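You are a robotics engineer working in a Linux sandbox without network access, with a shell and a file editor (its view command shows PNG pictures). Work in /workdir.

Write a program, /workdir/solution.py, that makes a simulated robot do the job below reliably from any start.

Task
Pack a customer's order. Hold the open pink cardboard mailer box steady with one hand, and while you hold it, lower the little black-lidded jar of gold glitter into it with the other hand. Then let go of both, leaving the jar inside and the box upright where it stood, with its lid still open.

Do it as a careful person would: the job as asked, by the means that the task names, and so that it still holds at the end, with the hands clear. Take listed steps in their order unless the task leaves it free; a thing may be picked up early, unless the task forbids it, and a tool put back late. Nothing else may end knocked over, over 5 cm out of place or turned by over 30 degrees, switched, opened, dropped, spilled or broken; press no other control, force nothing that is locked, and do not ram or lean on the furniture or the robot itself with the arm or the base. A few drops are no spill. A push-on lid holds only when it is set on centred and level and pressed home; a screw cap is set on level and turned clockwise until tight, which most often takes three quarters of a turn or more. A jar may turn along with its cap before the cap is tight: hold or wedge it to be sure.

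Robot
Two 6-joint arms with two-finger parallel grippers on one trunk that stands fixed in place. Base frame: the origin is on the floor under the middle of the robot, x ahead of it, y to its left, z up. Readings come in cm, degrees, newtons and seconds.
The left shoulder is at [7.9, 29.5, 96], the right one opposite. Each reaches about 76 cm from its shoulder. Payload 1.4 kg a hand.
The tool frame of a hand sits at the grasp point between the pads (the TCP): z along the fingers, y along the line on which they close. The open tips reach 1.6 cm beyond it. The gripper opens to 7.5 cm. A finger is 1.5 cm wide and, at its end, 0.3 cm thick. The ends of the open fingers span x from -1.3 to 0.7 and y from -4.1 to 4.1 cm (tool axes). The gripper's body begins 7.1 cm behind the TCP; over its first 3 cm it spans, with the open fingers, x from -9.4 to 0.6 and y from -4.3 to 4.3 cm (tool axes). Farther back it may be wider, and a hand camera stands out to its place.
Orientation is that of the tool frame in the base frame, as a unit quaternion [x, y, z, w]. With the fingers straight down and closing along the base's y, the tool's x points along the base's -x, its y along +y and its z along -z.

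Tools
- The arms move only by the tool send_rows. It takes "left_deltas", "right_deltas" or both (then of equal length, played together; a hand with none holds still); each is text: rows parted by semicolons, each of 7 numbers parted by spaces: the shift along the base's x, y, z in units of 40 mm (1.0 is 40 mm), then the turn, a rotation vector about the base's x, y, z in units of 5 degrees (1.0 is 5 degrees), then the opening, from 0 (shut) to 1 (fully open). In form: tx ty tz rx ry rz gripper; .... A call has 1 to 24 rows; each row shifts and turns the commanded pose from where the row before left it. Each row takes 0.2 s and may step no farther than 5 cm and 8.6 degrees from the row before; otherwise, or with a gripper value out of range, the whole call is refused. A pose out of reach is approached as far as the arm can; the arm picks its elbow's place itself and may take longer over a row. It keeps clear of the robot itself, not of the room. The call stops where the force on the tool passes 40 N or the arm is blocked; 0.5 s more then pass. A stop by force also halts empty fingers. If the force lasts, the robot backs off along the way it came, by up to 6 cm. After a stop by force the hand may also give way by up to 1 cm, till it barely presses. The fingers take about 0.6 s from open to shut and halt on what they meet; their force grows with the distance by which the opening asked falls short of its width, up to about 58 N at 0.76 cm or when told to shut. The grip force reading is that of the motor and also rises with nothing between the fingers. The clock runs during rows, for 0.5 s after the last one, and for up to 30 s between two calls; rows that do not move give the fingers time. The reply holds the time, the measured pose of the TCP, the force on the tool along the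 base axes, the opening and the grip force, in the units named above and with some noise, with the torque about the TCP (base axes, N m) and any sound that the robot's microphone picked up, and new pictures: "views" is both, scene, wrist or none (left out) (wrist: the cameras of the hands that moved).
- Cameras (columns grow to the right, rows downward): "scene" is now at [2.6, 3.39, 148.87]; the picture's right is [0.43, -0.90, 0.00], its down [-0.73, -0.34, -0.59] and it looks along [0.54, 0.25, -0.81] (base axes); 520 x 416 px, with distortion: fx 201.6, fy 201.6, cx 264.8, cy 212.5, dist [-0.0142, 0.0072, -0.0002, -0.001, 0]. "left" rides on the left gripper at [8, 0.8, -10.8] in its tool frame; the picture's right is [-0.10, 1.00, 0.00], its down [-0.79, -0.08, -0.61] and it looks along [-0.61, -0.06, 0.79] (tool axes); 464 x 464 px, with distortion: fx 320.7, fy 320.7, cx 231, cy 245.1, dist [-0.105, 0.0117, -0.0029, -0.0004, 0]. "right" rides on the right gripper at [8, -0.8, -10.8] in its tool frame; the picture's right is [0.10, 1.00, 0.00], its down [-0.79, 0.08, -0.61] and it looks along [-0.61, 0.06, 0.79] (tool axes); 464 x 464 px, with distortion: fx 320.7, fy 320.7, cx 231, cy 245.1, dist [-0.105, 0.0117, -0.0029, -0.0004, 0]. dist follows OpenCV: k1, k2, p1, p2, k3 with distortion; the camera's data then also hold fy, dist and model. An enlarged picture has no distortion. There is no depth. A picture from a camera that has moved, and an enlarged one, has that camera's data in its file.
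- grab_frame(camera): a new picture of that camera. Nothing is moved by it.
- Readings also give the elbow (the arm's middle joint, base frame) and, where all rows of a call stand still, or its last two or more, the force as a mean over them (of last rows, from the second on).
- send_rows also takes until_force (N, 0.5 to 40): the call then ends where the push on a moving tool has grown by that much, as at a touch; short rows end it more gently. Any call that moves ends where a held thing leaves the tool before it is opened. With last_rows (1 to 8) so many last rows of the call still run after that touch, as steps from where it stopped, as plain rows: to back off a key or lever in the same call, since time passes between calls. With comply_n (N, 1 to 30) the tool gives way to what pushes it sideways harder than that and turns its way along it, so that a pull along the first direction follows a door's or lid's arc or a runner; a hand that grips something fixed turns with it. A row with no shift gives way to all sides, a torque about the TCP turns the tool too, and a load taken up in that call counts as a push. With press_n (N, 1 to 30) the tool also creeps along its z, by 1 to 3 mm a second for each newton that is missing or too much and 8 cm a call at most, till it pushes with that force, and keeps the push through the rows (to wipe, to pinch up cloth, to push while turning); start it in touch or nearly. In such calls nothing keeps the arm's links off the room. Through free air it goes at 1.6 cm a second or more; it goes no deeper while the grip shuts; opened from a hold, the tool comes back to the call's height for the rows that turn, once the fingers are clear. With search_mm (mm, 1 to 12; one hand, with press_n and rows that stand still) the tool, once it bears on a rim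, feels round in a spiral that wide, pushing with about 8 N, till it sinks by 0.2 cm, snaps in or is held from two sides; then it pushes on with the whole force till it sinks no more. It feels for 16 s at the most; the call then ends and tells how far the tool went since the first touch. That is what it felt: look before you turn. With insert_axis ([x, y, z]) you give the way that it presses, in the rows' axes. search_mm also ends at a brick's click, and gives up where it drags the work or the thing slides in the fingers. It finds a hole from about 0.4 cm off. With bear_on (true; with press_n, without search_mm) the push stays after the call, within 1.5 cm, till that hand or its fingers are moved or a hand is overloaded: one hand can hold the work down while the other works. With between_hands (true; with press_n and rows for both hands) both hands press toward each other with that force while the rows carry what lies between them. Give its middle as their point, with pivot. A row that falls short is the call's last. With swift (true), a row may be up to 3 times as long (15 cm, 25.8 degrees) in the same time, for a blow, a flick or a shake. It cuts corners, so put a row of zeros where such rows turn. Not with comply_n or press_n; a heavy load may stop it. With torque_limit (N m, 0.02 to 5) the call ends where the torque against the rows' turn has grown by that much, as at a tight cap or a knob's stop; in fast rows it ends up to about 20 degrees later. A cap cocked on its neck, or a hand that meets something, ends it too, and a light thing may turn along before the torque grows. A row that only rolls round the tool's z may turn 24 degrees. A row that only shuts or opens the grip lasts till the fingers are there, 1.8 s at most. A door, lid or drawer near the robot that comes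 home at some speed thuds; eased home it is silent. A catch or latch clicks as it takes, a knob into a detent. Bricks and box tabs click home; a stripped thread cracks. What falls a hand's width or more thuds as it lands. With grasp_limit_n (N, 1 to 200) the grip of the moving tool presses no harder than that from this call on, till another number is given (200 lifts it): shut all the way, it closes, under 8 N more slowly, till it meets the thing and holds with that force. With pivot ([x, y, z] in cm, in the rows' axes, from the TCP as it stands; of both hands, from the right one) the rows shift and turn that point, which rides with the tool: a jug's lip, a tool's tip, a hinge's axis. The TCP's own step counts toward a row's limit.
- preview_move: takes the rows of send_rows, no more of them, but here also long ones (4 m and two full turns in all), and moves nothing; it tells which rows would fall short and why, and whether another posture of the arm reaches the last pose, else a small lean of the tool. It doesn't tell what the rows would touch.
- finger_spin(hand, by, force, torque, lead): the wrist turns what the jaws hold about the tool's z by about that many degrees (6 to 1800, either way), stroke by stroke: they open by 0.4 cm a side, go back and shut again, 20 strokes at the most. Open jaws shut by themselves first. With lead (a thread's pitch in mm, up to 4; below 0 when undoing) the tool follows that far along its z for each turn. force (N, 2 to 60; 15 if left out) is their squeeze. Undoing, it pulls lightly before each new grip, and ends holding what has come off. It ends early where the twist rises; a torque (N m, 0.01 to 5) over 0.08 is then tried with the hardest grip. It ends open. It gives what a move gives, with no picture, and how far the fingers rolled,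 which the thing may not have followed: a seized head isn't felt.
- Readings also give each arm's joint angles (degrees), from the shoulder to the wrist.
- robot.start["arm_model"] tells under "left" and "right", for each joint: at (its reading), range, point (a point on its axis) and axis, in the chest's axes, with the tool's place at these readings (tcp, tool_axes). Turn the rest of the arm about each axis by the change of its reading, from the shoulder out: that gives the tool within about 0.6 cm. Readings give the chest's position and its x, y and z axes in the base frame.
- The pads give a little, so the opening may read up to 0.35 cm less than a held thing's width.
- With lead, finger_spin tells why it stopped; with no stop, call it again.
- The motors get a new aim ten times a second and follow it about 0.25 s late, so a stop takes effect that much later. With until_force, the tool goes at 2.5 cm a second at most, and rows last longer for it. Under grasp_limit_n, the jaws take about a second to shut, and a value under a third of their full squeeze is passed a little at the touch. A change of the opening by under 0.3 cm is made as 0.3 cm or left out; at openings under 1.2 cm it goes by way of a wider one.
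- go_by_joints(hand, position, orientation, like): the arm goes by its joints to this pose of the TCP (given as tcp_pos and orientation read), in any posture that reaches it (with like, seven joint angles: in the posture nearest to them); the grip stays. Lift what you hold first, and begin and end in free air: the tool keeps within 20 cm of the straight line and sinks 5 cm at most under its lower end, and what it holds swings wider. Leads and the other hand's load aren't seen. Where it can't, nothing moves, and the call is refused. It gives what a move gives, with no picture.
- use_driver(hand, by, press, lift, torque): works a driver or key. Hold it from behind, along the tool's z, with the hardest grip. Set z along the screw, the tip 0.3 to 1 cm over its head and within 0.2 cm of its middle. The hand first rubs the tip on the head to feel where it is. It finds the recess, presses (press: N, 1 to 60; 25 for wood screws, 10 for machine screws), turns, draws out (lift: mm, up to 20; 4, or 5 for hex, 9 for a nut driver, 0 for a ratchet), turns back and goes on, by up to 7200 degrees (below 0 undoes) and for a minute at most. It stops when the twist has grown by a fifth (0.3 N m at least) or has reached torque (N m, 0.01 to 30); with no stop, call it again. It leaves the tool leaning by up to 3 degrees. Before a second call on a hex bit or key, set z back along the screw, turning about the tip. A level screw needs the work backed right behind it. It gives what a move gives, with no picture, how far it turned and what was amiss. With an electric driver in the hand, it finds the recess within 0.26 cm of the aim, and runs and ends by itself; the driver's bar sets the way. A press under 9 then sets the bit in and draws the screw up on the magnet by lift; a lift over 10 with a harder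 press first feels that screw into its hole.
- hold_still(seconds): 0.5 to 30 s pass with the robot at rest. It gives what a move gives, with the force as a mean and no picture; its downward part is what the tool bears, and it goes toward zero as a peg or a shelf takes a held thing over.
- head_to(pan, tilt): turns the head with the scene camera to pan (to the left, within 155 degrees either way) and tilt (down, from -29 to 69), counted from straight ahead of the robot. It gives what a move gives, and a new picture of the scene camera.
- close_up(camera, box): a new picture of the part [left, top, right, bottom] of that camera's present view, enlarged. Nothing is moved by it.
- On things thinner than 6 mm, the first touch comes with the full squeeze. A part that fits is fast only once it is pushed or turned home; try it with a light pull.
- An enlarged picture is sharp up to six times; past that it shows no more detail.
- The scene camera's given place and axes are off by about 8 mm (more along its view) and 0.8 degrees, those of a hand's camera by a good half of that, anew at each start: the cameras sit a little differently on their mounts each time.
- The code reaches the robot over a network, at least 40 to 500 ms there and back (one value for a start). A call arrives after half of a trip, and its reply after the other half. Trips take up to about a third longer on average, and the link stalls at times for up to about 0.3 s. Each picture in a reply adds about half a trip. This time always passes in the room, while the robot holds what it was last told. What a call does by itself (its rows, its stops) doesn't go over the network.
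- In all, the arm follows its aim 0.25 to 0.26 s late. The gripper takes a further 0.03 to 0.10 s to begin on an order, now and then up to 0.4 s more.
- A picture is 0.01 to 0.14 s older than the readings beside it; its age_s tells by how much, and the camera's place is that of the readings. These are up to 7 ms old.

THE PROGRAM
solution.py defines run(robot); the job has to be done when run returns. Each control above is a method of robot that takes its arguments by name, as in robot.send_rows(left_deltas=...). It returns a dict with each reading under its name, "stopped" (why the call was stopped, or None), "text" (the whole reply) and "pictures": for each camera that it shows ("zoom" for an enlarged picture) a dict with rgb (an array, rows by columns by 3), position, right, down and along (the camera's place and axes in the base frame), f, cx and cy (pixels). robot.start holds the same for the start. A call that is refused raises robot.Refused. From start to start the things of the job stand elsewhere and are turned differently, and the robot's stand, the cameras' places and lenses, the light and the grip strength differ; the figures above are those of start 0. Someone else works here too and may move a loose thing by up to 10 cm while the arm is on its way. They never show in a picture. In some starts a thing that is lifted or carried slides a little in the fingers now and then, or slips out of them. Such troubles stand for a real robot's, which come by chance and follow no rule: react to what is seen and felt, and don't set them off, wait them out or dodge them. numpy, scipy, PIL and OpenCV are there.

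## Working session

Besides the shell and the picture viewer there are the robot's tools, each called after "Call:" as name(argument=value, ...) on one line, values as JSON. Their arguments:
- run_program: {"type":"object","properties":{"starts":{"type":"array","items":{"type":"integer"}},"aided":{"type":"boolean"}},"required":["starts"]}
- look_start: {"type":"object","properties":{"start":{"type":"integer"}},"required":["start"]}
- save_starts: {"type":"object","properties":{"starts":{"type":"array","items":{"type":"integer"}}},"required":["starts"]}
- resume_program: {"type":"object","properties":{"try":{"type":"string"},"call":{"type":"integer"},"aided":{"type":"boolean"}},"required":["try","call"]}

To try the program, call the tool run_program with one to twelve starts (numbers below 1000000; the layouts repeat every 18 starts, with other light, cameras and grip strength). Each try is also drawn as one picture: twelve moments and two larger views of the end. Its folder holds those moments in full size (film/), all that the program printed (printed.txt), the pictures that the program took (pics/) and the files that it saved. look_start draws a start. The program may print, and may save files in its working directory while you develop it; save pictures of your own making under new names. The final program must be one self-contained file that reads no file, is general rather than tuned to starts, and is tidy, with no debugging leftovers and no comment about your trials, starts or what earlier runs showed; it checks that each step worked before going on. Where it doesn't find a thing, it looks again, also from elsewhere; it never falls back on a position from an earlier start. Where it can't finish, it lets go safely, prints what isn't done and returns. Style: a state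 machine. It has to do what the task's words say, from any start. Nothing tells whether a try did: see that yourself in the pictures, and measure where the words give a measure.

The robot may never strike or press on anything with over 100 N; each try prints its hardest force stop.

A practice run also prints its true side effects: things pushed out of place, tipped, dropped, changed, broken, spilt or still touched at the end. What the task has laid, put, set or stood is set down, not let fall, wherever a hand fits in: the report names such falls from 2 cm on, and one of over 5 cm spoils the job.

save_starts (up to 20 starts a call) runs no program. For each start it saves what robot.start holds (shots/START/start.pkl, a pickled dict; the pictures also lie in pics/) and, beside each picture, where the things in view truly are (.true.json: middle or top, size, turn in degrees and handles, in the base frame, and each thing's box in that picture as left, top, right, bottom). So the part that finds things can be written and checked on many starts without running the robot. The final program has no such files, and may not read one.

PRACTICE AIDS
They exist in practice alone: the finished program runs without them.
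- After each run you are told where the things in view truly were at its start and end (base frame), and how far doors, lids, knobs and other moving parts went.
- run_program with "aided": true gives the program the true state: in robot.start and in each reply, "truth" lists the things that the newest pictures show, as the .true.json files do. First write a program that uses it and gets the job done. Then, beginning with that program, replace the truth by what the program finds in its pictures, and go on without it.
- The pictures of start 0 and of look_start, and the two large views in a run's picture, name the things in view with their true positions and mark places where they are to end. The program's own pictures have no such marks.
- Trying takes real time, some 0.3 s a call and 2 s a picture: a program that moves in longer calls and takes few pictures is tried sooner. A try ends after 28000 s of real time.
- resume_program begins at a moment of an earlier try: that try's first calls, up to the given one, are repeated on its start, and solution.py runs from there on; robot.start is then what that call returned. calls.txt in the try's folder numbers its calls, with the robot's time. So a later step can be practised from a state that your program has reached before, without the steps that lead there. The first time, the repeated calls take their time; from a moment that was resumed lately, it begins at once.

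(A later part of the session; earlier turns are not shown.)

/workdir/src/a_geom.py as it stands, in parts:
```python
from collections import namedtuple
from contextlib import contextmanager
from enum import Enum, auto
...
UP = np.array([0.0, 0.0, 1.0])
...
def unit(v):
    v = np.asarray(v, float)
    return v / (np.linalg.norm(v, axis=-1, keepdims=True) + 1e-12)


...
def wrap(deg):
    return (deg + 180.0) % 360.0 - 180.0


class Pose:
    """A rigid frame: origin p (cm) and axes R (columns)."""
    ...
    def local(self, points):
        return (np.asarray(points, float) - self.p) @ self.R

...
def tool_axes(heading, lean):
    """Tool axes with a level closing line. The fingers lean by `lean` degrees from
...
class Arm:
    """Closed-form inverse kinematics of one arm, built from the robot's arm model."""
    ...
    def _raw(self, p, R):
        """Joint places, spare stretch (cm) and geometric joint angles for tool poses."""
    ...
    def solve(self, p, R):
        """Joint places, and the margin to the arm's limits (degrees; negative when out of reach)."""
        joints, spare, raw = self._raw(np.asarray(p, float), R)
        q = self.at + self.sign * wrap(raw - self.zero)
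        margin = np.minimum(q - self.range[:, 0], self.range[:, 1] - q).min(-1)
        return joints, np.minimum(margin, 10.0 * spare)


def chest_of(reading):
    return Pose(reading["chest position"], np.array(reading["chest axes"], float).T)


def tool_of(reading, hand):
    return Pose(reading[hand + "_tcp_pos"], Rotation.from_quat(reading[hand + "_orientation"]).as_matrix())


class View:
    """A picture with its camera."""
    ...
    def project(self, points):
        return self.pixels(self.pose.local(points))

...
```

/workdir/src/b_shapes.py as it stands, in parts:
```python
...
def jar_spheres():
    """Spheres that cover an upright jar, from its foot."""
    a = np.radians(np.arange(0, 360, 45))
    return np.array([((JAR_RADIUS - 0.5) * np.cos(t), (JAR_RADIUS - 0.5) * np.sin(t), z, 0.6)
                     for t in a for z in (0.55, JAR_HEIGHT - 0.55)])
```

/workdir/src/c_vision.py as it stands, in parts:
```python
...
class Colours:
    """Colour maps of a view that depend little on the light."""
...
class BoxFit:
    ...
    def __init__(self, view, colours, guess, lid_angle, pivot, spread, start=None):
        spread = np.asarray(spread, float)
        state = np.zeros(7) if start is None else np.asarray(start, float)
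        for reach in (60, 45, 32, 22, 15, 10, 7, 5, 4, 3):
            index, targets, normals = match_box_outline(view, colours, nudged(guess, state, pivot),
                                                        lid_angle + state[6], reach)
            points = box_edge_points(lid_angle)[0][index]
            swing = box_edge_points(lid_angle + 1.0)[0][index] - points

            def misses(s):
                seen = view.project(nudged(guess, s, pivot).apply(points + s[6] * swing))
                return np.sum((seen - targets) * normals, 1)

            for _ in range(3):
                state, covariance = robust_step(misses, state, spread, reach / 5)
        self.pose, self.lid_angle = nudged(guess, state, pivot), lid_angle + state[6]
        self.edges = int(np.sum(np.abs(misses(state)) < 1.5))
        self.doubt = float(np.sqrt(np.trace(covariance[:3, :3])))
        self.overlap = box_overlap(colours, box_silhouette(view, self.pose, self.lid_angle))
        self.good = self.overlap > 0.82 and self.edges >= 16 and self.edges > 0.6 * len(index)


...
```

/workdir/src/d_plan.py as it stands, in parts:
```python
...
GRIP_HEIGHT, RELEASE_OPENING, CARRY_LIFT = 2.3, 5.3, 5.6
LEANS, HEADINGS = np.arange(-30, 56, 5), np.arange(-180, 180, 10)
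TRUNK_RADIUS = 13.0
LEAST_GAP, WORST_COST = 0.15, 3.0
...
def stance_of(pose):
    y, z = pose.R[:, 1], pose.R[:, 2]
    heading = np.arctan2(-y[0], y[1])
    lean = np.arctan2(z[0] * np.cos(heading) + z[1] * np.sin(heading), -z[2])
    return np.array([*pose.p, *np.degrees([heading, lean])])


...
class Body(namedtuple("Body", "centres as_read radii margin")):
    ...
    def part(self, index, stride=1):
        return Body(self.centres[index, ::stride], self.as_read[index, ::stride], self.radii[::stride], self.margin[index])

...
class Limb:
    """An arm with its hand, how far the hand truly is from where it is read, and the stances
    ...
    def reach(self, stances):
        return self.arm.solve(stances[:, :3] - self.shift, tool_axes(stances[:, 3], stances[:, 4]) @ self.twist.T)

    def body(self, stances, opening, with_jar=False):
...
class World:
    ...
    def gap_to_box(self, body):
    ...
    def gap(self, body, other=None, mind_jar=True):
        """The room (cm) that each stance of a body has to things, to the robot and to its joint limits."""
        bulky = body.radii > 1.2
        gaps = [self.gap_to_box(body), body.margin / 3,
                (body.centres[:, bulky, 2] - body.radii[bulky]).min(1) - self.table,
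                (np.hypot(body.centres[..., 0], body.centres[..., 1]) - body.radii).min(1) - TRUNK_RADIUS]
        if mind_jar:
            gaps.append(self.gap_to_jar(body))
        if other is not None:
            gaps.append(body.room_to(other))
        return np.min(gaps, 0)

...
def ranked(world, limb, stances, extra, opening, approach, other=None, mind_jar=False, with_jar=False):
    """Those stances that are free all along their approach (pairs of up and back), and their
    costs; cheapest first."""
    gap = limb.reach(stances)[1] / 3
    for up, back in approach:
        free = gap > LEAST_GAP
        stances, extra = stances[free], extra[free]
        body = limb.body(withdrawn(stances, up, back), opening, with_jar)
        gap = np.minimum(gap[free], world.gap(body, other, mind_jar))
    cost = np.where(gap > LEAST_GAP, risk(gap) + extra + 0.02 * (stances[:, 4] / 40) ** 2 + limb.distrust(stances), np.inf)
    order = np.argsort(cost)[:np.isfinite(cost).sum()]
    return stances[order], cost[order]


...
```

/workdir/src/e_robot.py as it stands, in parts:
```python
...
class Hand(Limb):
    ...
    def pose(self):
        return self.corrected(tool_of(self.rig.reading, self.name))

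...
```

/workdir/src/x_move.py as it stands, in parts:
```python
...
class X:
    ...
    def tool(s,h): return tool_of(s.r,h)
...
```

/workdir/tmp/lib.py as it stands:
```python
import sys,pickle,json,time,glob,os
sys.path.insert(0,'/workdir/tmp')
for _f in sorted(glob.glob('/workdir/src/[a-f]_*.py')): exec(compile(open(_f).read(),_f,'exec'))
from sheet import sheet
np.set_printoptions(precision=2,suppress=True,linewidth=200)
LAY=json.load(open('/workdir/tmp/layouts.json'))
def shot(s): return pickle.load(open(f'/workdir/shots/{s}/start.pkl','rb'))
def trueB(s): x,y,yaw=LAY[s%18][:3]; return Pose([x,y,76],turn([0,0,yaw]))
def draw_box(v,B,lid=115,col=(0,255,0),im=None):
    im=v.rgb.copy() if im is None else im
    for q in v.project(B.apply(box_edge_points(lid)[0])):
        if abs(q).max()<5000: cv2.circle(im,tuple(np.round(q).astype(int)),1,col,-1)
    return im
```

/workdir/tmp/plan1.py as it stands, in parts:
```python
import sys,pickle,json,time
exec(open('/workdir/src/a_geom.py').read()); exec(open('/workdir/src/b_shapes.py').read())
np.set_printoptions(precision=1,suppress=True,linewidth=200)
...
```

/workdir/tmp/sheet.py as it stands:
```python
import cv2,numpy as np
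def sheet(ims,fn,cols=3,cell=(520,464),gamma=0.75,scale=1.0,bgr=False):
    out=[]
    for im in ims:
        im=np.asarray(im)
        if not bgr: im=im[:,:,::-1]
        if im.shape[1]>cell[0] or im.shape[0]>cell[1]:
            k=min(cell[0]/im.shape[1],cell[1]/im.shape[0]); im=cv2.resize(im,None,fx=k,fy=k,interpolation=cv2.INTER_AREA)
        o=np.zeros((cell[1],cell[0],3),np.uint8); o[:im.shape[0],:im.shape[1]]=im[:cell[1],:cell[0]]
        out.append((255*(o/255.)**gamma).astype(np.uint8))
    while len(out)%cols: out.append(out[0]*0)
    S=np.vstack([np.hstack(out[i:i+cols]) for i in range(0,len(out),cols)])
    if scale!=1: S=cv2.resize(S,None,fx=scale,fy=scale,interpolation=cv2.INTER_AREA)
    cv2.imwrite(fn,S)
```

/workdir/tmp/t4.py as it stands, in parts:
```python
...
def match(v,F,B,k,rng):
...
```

```bash
cd /workdir && cat > tmp/v2.py <<'E'
exec(open('/workdir/tmp/lib.py').read())
import re
out,start=pickle.load(open('/workdir/runs/018_start0/prev.pkl','rb'))
L={h:Limb(Arm(start['arm_model'][h],chest_of(start))) for h in('left','right')}
def feats(h,st):
    limb=L[h]; b=limb.body(st,7.5); J,spare,raw=limb.arm._raw(st[:,:3],tool_axes(st[:,3],st[:,4]))
    n=len(b.radii)-4; c=b.centres[:,:n]
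    slab=(np.hypot(c[...,0],np.maximum(np.abs(c[...,1])-30,0))-b.radii[:n]).min(1)
    # distance to own upper arm
    a,e=J[:,0][:,None],J[:,1][:,None]; t=np.clip(((c-a)*(e-a)).sum(-1)/((e-a)**2).sum(-1),0,1)
    up=(np.linalg.norm(c-a-t[...,None]*(e-a),axis=-1)-b.radii[:n]).min(1)
    return np.c_[spare,slab,up]
ok=[];bad=[]
for h,st,text in out:
    m=re.search(r'\(row (\d+): ([^;]*); short by ([\d.]+) cm and ([\d.]+)',text)
    f=feats(h,st)
    k=int(m[1]) if m else 25
    ok+=list(f[:k])
    if m and 'body' in m[2]: bad.append(f[k])
ok,bad=np.array(ok),np.array(bad); print(bad[np.argsort(bad[:,1])].round(1))
for lo in range(6,22,2): print(lo,((ok[:,1]>lo)&(ok[:,1]<lo+2)).sum(),((bad[:,1]>lo)&(bad[:,1]<lo+2)).sum())
for lo in range(0,16,2): print('up',lo,((ok[:,2]>lo)&(ok[:,2]<lo+2)).sum(),((bad[:,2]>lo)&(bad[:,2]<lo+2)).sum())
# used stances
U=[]
for p in glob.glob('/workdir/runs/0[01][89 1]_*/log.pkl'):
    for e in pickle.load(open(p,'rb')):
        if e['cam'] in L and e['state'] in('hold_box','lower_jar','pick_jar','sight_box'): U.append(feats(e['cam'],stance_of(tool_of(e['r'],e['cam']))[None])[0])
U=np.array(U); print(np.percentile(U,[0,1,5,50,95,99,100],axis=0))
print(feats('left',np.array([[28,29,95,10,35.],[26,44,100,20,10],[14,56,102,60,10],[32,22,99,0,0]])))
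E
python3 tmp/v2.py
```

```text
[[27.   0.1  1.4]
 [29.7  2.6  4.1]
 [30.4  4.8  4. ]
 [28.9  5.1  2. ]
 [27.2  5.1  6.9]
 [27.   5.4  2.2]
 [28.7  5.5 11. ]
 [26.5  6.2  1.9]
 [27.2  6.3  3.4]
 [27.3  7.5  2.9]
 [37.1  8.   3.7]
 [35.5  8.   5.3]
 [31.2  8.3  3.7]
 [27.2  8.4  2.5]
 [30.9  8.4  4.2]
 [32.4  9.4  4.4]
 [29.4 10.5  3.5]
 [31.9 10.5  2.9]
 [22.5 10.7  5.8]
 [26.7 11.   3. ]
 [33.5 11.1  4.2]
 [33.4 11.7  5. ]
 [29.1 11.8  4.4]
 [28.6 12.1 12. ]
 [16.6 12.2 15.9]
 [31.8 12.2  5.6]
 [29.8 12.3  9.6]
 [32.3 13.3  6.6]
 [31.6 15.1  8.7]]
6 198 3
8 351 6
10 554 7
12 1076 5
14 1525 1
16 1245 0
18 542 0
20 401 0
up 0 0 2
up 2 46 10
up 4 248 10
up 6 711 2
up 8 1526 2
up 10 1903 2
up 12 857 0
up 14 651 1
[[-0.62 16.15 12.56]
 [-0.34 18.26 12.82]
 [ 0.59 21.56 15.23]
 [ 9.31 37.67 21.8 ]
 [30.17 47.76 22.4 ]
 [33.4  52.62 22.61]
 [33.89 52.82 23.04]]
[[28.02 11.66  5.36]
 [15.32 16.41 11.12]
 [12.   16.23 12.12]
 [11.67 20.63 11.92]]
```

```bash
cd /workdir && cat > tmp/t1.py <<'E'
exec(open('/workdir/tmp/lib.py').read())
def V(e):
    v=View(e['pic']); v.pose=Pose(*e['pose']); v.tool=Pose(*e['tool']); return v
def track(a,b,foot):
    px=a.project(foot+jar_spheres()[:,:3]*[1,1,1.12]); (l,t),(r,bt)=px.min(0).astype(int),px.max(0).astype(int)
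    A,B=Colours(a).light,Colours(b).light
    hp=lambda x:x-cv2.GaussianBlur(x,(0,0),6)
    A,B=hp(A),hp(B)
    s=cv2.matchTemplate(B,A[t:bt,l:r],cv2.TM_CCOEFF_NORMED); _,m,_,loc=cv2.minMaxLoc(s)
    return (np.array(loc)-[l,t])*a.pose.local(foot+2*UP)[2]/a.f, m, s[t-4:t+5,l-4:l+5].max()
for p in sorted(glob.glob('/workdir/runs/0[01][891]_*/log.pkl')):
    L=[e for e in pickle.load(open(p,'rb')) if e['cam']=='right' and 'tool' in e]
    i=[k for k,e in enumerate(L) if e['state']=='pick_jar' and e['r']['right_grip_width']<4.5]
    if not i: continue
    a=V(L[i[0]]); foot=a.tool.p-GRIP_HEIGHT*UP; o=[]
    for e in L[i[0]+1:i[0]+5]:
        d,m,z=track(a,V(e),foot); o.append('%s %5.2f %5.2f m%.2f z%.2f'%(e['state'][:3],*d,m,z))
    print(p[14:-8].ljust(13),' | '.join(o))
E
python3 tmp/t1.py
```

```text
008_start1    car  0.00  0.00 m0.96 z0.96 | low  0.00 -0.12 m0.75 z0.75 | low  0.00 -0.12 m0.76 z0.76 | low  6.85  1.49 m0.64 z-0.01
008_start2    car  0.00  0.00 m0.95 z0.95 | low  0.00  0.00 m0.94 z0.94 | low  0.00  0.00 m0.95 z0.95 | low  0.00  0.00 m0.54 z0.54
008_start3    car  0.00  0.00 m0.96 z0.96 | low  0.00  0.00 m0.92 z0.92 | low  0.00  0.00 m0.90 z0.90 | low  0.00  0.00 m0.55 z0.55
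008_start4    car  0.00  0.00 m0.92 z0.92 | low  0.00  0.00 m0.90 z0.90 | low  0.00  0.00 m0.91 z0.91 | low -3.82 -4.74 m0.48 z0.13
008_start5    car  0.00  0.00 m0.95 z0.95 | low  0.00  0.00 m0.88 z0.88 | low  0.00  0.00 m0.92 z0.92 | low -5.02 -5.25 m0.58 z-0.02
008_start6    car  0.00  0.00 m0.96 z0.96 | low  0.00  0.00 m0.90 z0.90 | low  0.00  0.00 m0.92 z0.92 | low -0.43  7.22 m0.62 z0.13
009_start10   car  0.00  0.00 m0.97 z0.97 | low  0.00  0.00 m0.95 z0.95 | low  0.04 -0.20 m0.80 z0.68 | low -0.73  7.79 m0.50 z0.41
009_start11   car  0.00  0.00 m0.97 z0.97 | low  0.00  0.00 m0.95 z0.95 | sig  0.21 -0.75 m0.26 z0.09 | pic -1.08  0.62 m0.39 z0.07
009_start12   car  0.00  0.00 m0.95 z0.95 | low  0.04  0.00 m0.85 z0.85 | low  0.00  0.00 m0.88 z0.88 | low  6.72  1.54 m0.48 z0.03
009_start13   car  0.00  0.00 m0.94 z0.94 | low  0.00  0.00 m0.87 z0.87 | low  0.00  0.00 m0.89 z0.89 | low  0.37  7.93 m0.48 z0.38
009_start14   car  0.00  0.00 m0.92 z0.92 | low  0.00  0.00 m0.89 z0.89 | low  0.00  0.00 m0.92 z0.92 | low  4.27 -4.27 m0.53 z0.05
009_start15   car  0.00  0.00 m0.90 z0.90 | low  0.00  0.00 m0.85 z0.85 | low  0.00  0.00 m0.87 z0.87 | low  0.00  0.00 m0.82 z0.82
009_start16   car  0.00  0.00 m0.95 z0.95 | low  0.00  0.00 m0.87 z0.87 | low  0.00  0.00 m0.93 z0.93 | low  0.00  0.00 m0.85 z0.85
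009_start17   car  0.00  0.00 m0.96 z0.96 | low  0.00  0.00 m0.93 z0.93 | low  0.00  0.00 m0.93 z0.93 | low  0.85  7.78 m0.48 z0.41
009_start7    car  0.00  0.00 m0.94 z0.94 | low  0.00  0.00 m0.94 z0.94 | low  0.00  0.00 m0.89 z0.89 | low  0.17  1.18 m0.61 z0.18
009_start8    car  0.00  0.00 m0.94 z0.94 | low  0.00  0.00 m0.90 z0.90 | low  0.04 -0.27 m0.84 z0.23 | low  5.04 -4.65 m0.58 z0.35
009_start9    car  0.00  0.00 m0.95 z0.95 | low  0.00  0.00 m0.95 z0.95 | low  0.00  0.00 m0.93 z0.93 | low -0.59  7.17 m0.42 z0.25
011_start101  car  0.00  0.00 m0.96 z0.96 | low  0.00  0.00 m0.96 z0.96 | low  0.00  0.00 m0.96 z0.96 | rel -1.61  7.12 m0.45 z-0.02
011_start102  car  0.00  0.00 m0.95 z0.95 | low  0.00  0.00 m0.87 z0.87 | low  0.00  0.00 m0.90 z0.90 | rel  0.59  0.04 m0.82 z0.51
011_start103  car  0.00  0.00 m0.94 z0.94 | rec  0.00  0.00 m0.92 z0.92 | sig -2.35  7.42 m0.62 z0.05 | pic -2.52  7.42 m0.61 z0.12
011_start104  car  0.00  0.00 m0.91 z0.91 | low  0.00  0.00 m0.87 z0.87 | low  0.00  0.00 m0.93 z0.93 | rel -1.18  7.57 m0.59 z0.00
011_start105  car  0.00  0.00 m0.95 z0.95 | low  0.00  0.00 m0.92 z0.92 | low  0.00  0.00 m0.91 z0.91 | rel -0.56  0.44 m0.53 z0.11
011_start106  car  0.00  0.00 m0.95 z0.95 | low  0.00  0.00 m0.93 z0.93 | low  0.00  0.00 m0.93 z0.93 | rel  4.13 -6.00 m0.41 z0.03
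011_start107  car  0.00  0.00 m0.95 z0.95 | low  0.00  0.00 m0.91 z0.91 | low  0.00  0.00 m0.93 z0.93 | rel -0.52  7.05 m0.58 z0.04
011_start108  car  0.00  0.00 m0.95 z0.95 | rec  0.00  0.04 m0.85 z0.85 | sig -2.38  6.66 m0.51 z0.24 | pic -2.07  6.66 m0.54 z0.08
011_start109  car  0.00  0.00 m0.95 z0.95 | low -0.04 -0.04 m0.80 z0.80 | low  0.00 -0.04 m0.87 z0.87 | rel  0.35  7.41 m0.66 z0.07
011_start20   car  0.00  0.00 m0.98 z0.98 | low  0.00  0.00 m0.97 z0.97 | low  0.00  0.00 m0.95 z0.95 | rel -0.87  7.50 m0.53 z0.12
011_start29   car  0.00  0.00 m0.95 z0.95 | low  0.00  0.00 m0.94 z0.94 | low  0.00  0.00 m0.94 z0.94 | sig -3.12  7.50 m0.46 z0.03
011_start33   car  0.00  0.00 m0.97 z0.97 | low  0.00  0.00 m0.94 z0.94 | low  0.00  0.00 m0.94 z0.94 | rel -2.00  7.26 m0.50 z0.03
```

```bash
cd /workdir && rm -f src/x_move.py && cp -r src tmp/src_v011 && python3 - <<'E'
import re
def sub(path, a, b):
    s=open(path).read(); assert s.count(a)==1,(path,a,s.count(a)); open(path,'w').write(s.replace(a,b))
sub('src/a_geom.py','from contextlib import contextmanager','from contextlib import contextmanager, suppress')
sub('src/a_geom.py','''        """Joint places, and the margin to the arm's limits (degrees; negative when out of reach)."""
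        joints, spare, raw = self._raw(np.asarray(p, float), R)
        q = self.at + self.sign * wrap(raw - self.zero)
        margin = np.minimum(q - self.range[:, 0], self.range[:, 1] - q).min(-1)
        return joints, np.minimum(margin, 10.0 * spare)''','''        """Joint places, and about how many cm the tool has left to the arm's limits."""
        joints, spare, raw = self._raw(np.asarray(p, float), R)
        q = self.at + self.sign * wrap(raw - self.zero)
        degrees_left = np.minimum(q - self.range[:, 0], self.range[:, 1] - q).min(-1)
        return joints, np.minimum(degrees_left / 3, spare - 0.3)''')
sub('src/c_vision.py','self.good = self.overlap > 0.82 and self.edges >= 16 and self.edges > 0.6 * len(index)','self.good = self.overlap > 0.82 and self.edges + 8 > 0.6 * len(index)')
open('src/c_vision.py','a').write('''

def jar_drift(before, after, foot):
    """How far the jar, whose foot is given for the earlier of two views of a hand's camera, has moved
    relative to that hand: the distance and its downward part. None if it is not found again."""
    outline = before.project(foot + jar_spheres()[:, :3])
    corner = np.maximum(outline.min(0), 0).astype(int)
    (left, top), (right, bottom) = corner, outline.max(0).astype(int)
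    old, new = (light - cv2.GaussianBlur(light, (0, 0), 6) for light in (Colours(before).light, Colours(after).light))
    _, likeness, _, found = cv2.minMaxLoc(cv2.matchTemplate(new, old[top:bottom, left:right], cv2.TM_CCOEFF_NORMED))
    down = before.project(foot + UP) - before.project(foot + 2 * UP)
    shift = (found - corner) / np.linalg.norm(down)
    return (np.linalg.norm(shift), shift @ unit(down)) if likeness > 0.55 else None
''')
sub('src/d_plan.py','TRUNK_RADIUS = 13.0','TRUNK_RADIUS, SHOULDER_Y = 13.0, 30.0')
sub('src/d_plan.py','''        bulky = body.radii > 1.2
        gaps = [self.gap_to_box(body), body.margin / 3,
                (body.centres[:, bulky, 2] - body.radii[bulky]).min(1) - self.table,
                (np.hypot(body.centres[..., 0], body.centres[..., 1]) - body.radii).min(1) - TRUNK_RADIUS]
        if mind_jar:''','''        bulky = body.radii > 1.2
        x, y, z = body.centres[:, bulky].transpose(2, 0, 1)
        beside = np.maximum(np.abs(y) - np.where(z < self.table + 28, SHOULDER_Y, 0), 0)
        gaps = [self.gap_to_box(body), body.margin, (z - body.radii[bulky]).min(1) - self.table,
                (np.hypot(x, beside) - body.radii[bulky]).min(1) - TRUNK_RADIUS]
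        if mind_jar and self.jar is not None:''')
sub('src/d_plan.py','gap = limb.reach(stances)[1] / 3','gap = limb.reach(stances)[1]')
E
cat tmp/p3.py; python3 tmp/p3.py; grep -h -A3 -E "^(HOLD_BOX|SIGHT_BOX)" runs/0{08,09,11}*/trace.txt | grep "  fit" | python3 -c "
import sys,re,numpy as np
v=[[np.linalg.norm([float(x) for x in g.split()]) for g in re.search(r' d \[(.*?)\] \[(.*?)\]',l).groups()] for l in sys.stdin]
print(np.sort(v,0)[-8:].round(2).T)"
```

```text
exec(open('/workdir/tmp/lib.py').read())
d0=shot(0); L={h:Limb(Arm(d0['arm_model'][h],chest_of(d0))) for h in ('left','right')}
PARK={'left':np.array([26,44,100,20,10.]),'right':np.array([26,-44,100,-20,10.])}
def describe(W,P,H,K):
    held=H.body(P.hold,1.0); pl=K.body(P.place,RELEASE_OPENING,True); hi=K.body(withdrawn(P.place,CARRY_LIFT),RELEASE_OPENING,True)
    g=[W.gap(H.body(P.hold,HOLD_OPENING))[0],W.gap(K.body(P.pick,7.5),held,False)[0],W.gap(pl,None,False)[0],min(pl.room_to(held)[0],hi.room_to(held)[0])*1.5+.4]
    return 'c%.2f H%s P%s K%s gaps%s'%(P.cost,np.r_[W.box.local(P.hold[:3])[:2],P.hold[3:]].round(1),np.r_[W.box.local(P.place[:3])[:2],P.place[3:]].round(1),P.pick[3],np.array(g).round(1))
def routes(W,P,h,k):
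    H,K=L[h],L[k]; parked=K.body(PARK[k],7.5); held=H.body(P.hold,1.)
    v=viewpoint(W,H,P.hold,P.hold[:3],HOLD_OPENING,parked); g=[plan_route(W,H,PARK[h],v,HOLD_OPENING,parked)[1],plan_route(W,H,v,withdrawn(P.hold,HOLD_HOVER),HOLD_OPENING,parked)[1]]
    v=viewpoint(W,K,withdrawn(P.place,2),W.box.p+2*UP,7.5,held); v2=viewpoint(W,K,P.pick,P.pick[:3],7.5,held)
    g+=[plan_route(W,K,PARK[k],v,7.5,held)[1],plan_route(W,K,v,v2,7.5,held)[1],plan_route(W,K,withdrawn(P.pick,CARRY_LIFT),withdrawn(P.place,CARRY_LIFT-BOX_FLOOR),4.2,held,True)[1]]
    return np.array(g).round(1)
if __name__=='__main__':
  for ln in (-20,-5,20,35,45,55): print(ln,[(corner_spots(np.array([1.]),tool_axes(np.array([sk-45.]),np.array([ln])))[0]-[5.47,8]).round(2) for sk in (-15,0,15)])
  for s in range(18):
    W=World(trueB(s),115,np.r_[LAY[s][3:],76.]); t=time.time()
    P=plan_job(W,L['left'],L['right']); t1=time.time()-t; t=time.time()
    print(s,P and describe(W,P,L['left'],L['right']),P and routes(W,P,'left','right'),'%.1f %.1f'%(t1,time.time()-t),flush=True)
    t=time.time(); Q=plan_job(W,L['right'],L['left'],bound=P.cost if P else 3)
    if Q: print('   swapped',describe(W,Q,L['right'],L['left']),routes(W,Q,'right','left'),'%.1f'%(time.time()-t))
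-20 [array([-0.82, -0.75]), array([-1.5 , -0.24]), array([-2.3 ,  0.07])]
-5 [array([-0.63, -0.58]), array([-1.13, -0.2 ]), array([-1.72,  0.03])]
20 [array([-0.43, -0.7 ]), array([-0.79, -0.34]), array([-1.25, -0.11])]
35 [array([-0.33, -0.91]), array([-0.66, -0.51]), array([-1.09, -0.22])]
45 [array([-0.26, -1.13]), array([-0.6 , -0.67]), array([-1.04, -0.31])]
55 [array([-0.24, -1.37]), array([-0.61, -0.82]), array([-1.11, -0.39])]
0 c0.27 H[ 0.9 -7.9  8.  30. ] P[  0.   4. 100.  40.] K100.0 gaps[2.5 3.3 1.1 3.5] [4.1 3.2 3.6 3.2 1.7] 2.1 0.2
1 c0.28 H[ -0.9  -7.9 -35.   35. ] P[-0.  4. 50. 40.] K90.0 gaps[2.5 2.5 1.1 3.4] [5.1 3.1 3.4 3.3 2. ] 2.3 0.5
2 c0.75 H[  5.3  -4.8 -23.   50. ] P[ -1.    2.6 100.   40. ] K100.0 gaps[0.8 3.3 0.9 1.8] [3.4 3.3 3.4 3.6 1.2] 7.0 1.3
3 c0.90 H[  4.4   7.6 -86.   55. ] P[ 0. -4. 40. 35.] K40.0 gaps[0.6 4.6 1.2 3.8] [2.3 1.5 3.6 3.9 1.7] 1.2 1.8
4 c0.51 H[  5.3   3.6 -69.   50. ] P[  0.  -4. 100.  40.] K90.0 gaps[1.6 3.3 0.8 2.6] [4.7 3.3 3.5 3.6 1.7] 0.8 0.2
5 c0.30 H[ 0.9 -7.9 -9.  25. ] P[ 0.   3.3 80.  45. ] K90.0 gaps[2.5 2.  1.1 3.6] [5.2 3.  3.8 3.8 2.2] 1.9 0.5
6 c0.44 H[  0.9  -7.9 -24.   25. ] P[ 0.  4. 60. 45.] K60.0 gaps[2.5 2.  0.8 3.9] [5.3 3.  3.6 3.  0.8] 0.9 1.1
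7 c0.68 H[  4.8   7.5 -55.   40. ] P[ 1.  -3.3 60.  45. ] K60.0 gaps[1.4 2.  0.7 4.4] [2.8 2.8 3.4 3.7 1.7] 0.2 0.3
8 c0.52 H[  5.3   3.6 -64.   50. ] P[ -0.  -4. 100.  35.] K80.0 gaps[1.6 4.6 0.8 2.3] [4.7 3.3 2.3 2.4 1.7] 0.8 1.5
9 c0.47 H[  5.3   3.6 -99.   50. ] P[-0.  -4.6 80.  40. ] K80.0 gaps[1.6 3.3 0.9 2.5] [4.7 3.3 3.8 4.  1.7] 4.0 0.1
10 c0.88 H[  4.4   7.6 -98.   55. ] P[ 0.  -4.6 20.  30. ] K20.0 gaps[0.6 4.9 1.2 3.8] [3.  1.7 2.7 3.9 1.9] 3.0 1.4
11 c0.84 H[ 1.8 -7.9 40.  50. ] P[-1.   2.6 70.  45. ] K70.0 gaps[1.2 2.  0.8 1.4] [3.3 3.3 3.2 3.4 0.9] 2.5 0.9
12 c0.44 H[ -2.7   7.9   6.  -20. ] P[  0.  -4. 100.  40.] K100.0 gaps[0.9 2.9 1.2 3.6] [4.5 2.2 3.  3.8 1.7] 3.5 0.7
13 c0.24 H[-0.9 -7.9 -9.  35. ] P[ 0.  4. 80. 40.] K80.0 gaps[2.5 3.3 1.2 3.6] [5.1 3.1 3.9 3.9 1.7] 1.0 0.1
14 c0.57 H[-0.9 -7.9  6.  35. ] P[-0.   3.3 70.  45. ] K70.0 gaps[2.5 2.  0.7 2.3] [5.1 3.1 4.3 3.9 1.5] 0.7 0.1
15 c0.80 H[  4.8  -7.3 -55.   50. ] P[ 2.   3.3 70.  30. ] K70.0 gaps[1.2 4.  0.9 1.7] [3.5 2.8 3.1 3.4 1.2] 2.8 1.0
16 c0.49 H[  4.9   7.3 -78.   45. ] P[-0. -4. 60. 40.] K60.0 gaps[1.4 3.3 1.2 3.6] [3.6 2.8 4.  4.  1.7] 1.2 0.2
17 c0.48 H[  4.9   7.3 -65.   45. ] P[-0.  -4.6 70.  35. ] K70.0 gaps[1.4 4.6 1.2 3.7] [4.4 2.8 3.8 4.  1.7] 0.5 0.2
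[[1.5  1.58 1.65 1.77 2.07 2.4  2.75 3.21]
 [5.35 5.56 5.6  6.19 6.3  6.43 8.49 8.96]]
```

```bash
cd /workdir && python3 - <<'E'
import glob,re,numpy as np
for p in sorted(glob.glob('runs/0[01][891]*/trace.txt')):
    L=open(p).read().split('\n'); st=''; first=set(); o=[]; tr=[]
    for l in L:
        if re.match('[A-Z]',l):
            st=l.split()[0]; tr.append(l)
            if st=='PICK_JAR': break
        if l.startswith('  fit') and (st,l.split()[1]) not in first:
            first.add((st,l.split()[1])); d,a=[np.linalg.norm([float(x) for x in g.split()]) for g in re.search(r' d \[(.*?)\] \[(.*?)\]',l).groups()]
            o.append('%s:%s %s %.1f/%.1f'%(st[:3],l.split()[1],l.split()[2][0],d,a))
    b=[np.array(eval(re.search(r'box (\[.*?\])',l)[1])) for l in tr if 'box [' in l]
    print(p[5:-10].ljust(13),' | '.join(o[:4]),'moved %.1f'%np.linalg.norm(b[-1]-b[0]) if b else '')
E
```

```text
008_start1    SUR:l T 0.6/3.3 | SUR:r T 1.4/2.6 | HOL:l T 2.7/0.1 | SIG:r T 0.4/3.0 moved 0.1
008_start2    SUR:l T 1.3/3.8 | SUR:r T 1.1/2.1 | HOL:l T 0.4/0.6 | SIG:r T 1.0/6.4 moved 1.0
008_start3    SUR:l T 1.7/0.9 | SUR:r T 1.4/1.8 | HOL:l T 0.8/1.7 | SIG:r T 0.6/2.4 moved 0.1
008_start4    SUR:l T 1.4/4.2 | SUR:r T 1.4/4.1 | HOL:l T 1.1/4.2 | SIG:r T 3.2/6.0 moved 0.1
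008_start5    SUR:l T 1.1/2.3 | SUR:r T 0.9/3.9 | HOL:l T 0.5/0.9 | SIG:r T 1.2/4.7 moved 0.0
008_start6    SUR:l T 1.1/2.9 | SUR:r T 0.8/3.0 | HOL:l T 0.6/1.0 | SIG:r T 0.5/2.1 moved 0.2
009_start10   SUR:l T 2.1/2.6 | SUR:r T 2.6/3.4 | HOL:l T 0.4/1.8 | SIG:r T 1.2/3.9 moved 0.5
009_start11   SUR:l T 1.7/3.8 | SUR:r T 2.2/4.9 | HOL:l T 0.4/2.0 | SIG:r T 1.1/2.8 moved 0.5
009_start12   SUR:l T 1.8/2.9 | SUR:r T 1.8/1.0 | HOL:l T 0.3/0.4 | SIG:r T 0.7/1.2 moved 0.1
009_start13   SUR:l T 2.3/6.4 | SUR:r T 0.9/4.9 | HOL:l T 0.4/0.8 | SIG:r T 0.7/5.6 moved 0.1
009_start14   SUR:l T 0.5/2.6 | SUR:r T 1.6/4.8 | HOL:l T 1.6/3.5 | SIG:r T 1.2/5.6 moved 0.2
009_start15   SUR:l T 1.2/2.7 | SUR:r T 2.0/5.7 | HOL:l T 1.2/3.1 | SIG:r T 1.2/6.2 moved 1.0
009_start16   SUR:l T 2.0/4.0 | SUR:r T 2.3/5.1 | HOL:l T 1.0/2.4 | SIG:r T 2.1/2.7 moved 0.7
009_start17   SUR:l T 1.4/2.7 | SUR:r T 1.8/2.9 | HOL:l T 0.5/3.7 | SIG:r T 1.0/2.7 moved 0.2
009_start7    SUR:l T 2.2/2.9 | SUR:r T 1.9/3.5 | HOL:l T 1.3/3.0 | SIG:r T 1.3/3.8 moved 0.3
009_start8    SUR:l T 1.8/2.2 | SUR:r T 1.8/2.5 | HOL:l T 0.1/0.6 | SIG:r T 0.7/3.2 moved 0.2
009_start9    SUR:l T 1.1/3.2 | SUR:r T 0.8/6.5 | HOL:l T 0.8/3.6 | SIG:r T 0.6/3.4 moved 0.1
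011_start101  SUR:l T 1.7/3.3 | SUR:r T 1.1/4.0 | HOL:l T 0.3/2.7 | SIG:r T 1.3/2.2 moved 0.4
011_start102  SUR:l T 1.8/3.0 | SUR:r T 2.0/1.0 | HOL:l T 0.4/0.2 | SIG:r T 0.2/0.9 moved 0.1
011_start103  SUR:l T 1.6/6.0 | SUR:r T 0.7/5.8 | HOL:l T 1.1/2.2 | SIG:r T 3.2/8.5 moved 0.4
011_start104  SUR:l T 2.0/5.3 | SUR:r F 0.8/4.4 | HOL:l T 0.7/0.5 | SIG:r T 1.0/5.2 moved 0.1
011_start105  SUR:l T 0.4/3.2 | SUR:r T 1.2/5.2 | HOL:l T 1.5/1.8 | SIG:r T 1.6/5.3 moved 0.1
011_start106  SUR:l T 2.6/5.4 | SUR:r T 1.9/2.5 | HOL:l T 1.2/2.3 | SIG:r T 0.5/1.3 moved 0.1
011_start107  SUR:l F 0.5/1.2 | SUR:r T 2.0/2.7 | HOL:l T 1.8/2.9 | SIG:r T 0.9/2.2 moved 0.5
011_start108  SUR:l T 1.6/1.9 | SUR:r T 2.6/4.2 | HOL:l T 0.6/1.6 | SIG:r T 1.2/6.3 moved 0.2
011_start109  SUR:l T 1.4/1.2 | SUR:r T 1.5/2.4 | HOL:l T 0.5/0.8 | SIG:r T 0.3/2.8 moved 0.2
011_start20   SUR:l T 0.9/2.9 | SUR:r T 1.1/2.3 | HOL:l T 0.6/1.9 | SIG:r T 0.7/3.9 moved 0.2
011_start29   SUR:l T 1.6/4.6 | SUR:r T 0.8/5.4 | HOL:l T 0.6/1.9 | SIG:r T 0.6/2.5 moved 0.4
011_start33   SUR:l T 0.7/2.2 | SUR:r T 1.3/5.5 | HOL:l T 1.0/0.9 | SIG:r T 2.4/9.0 moved 0.1
```

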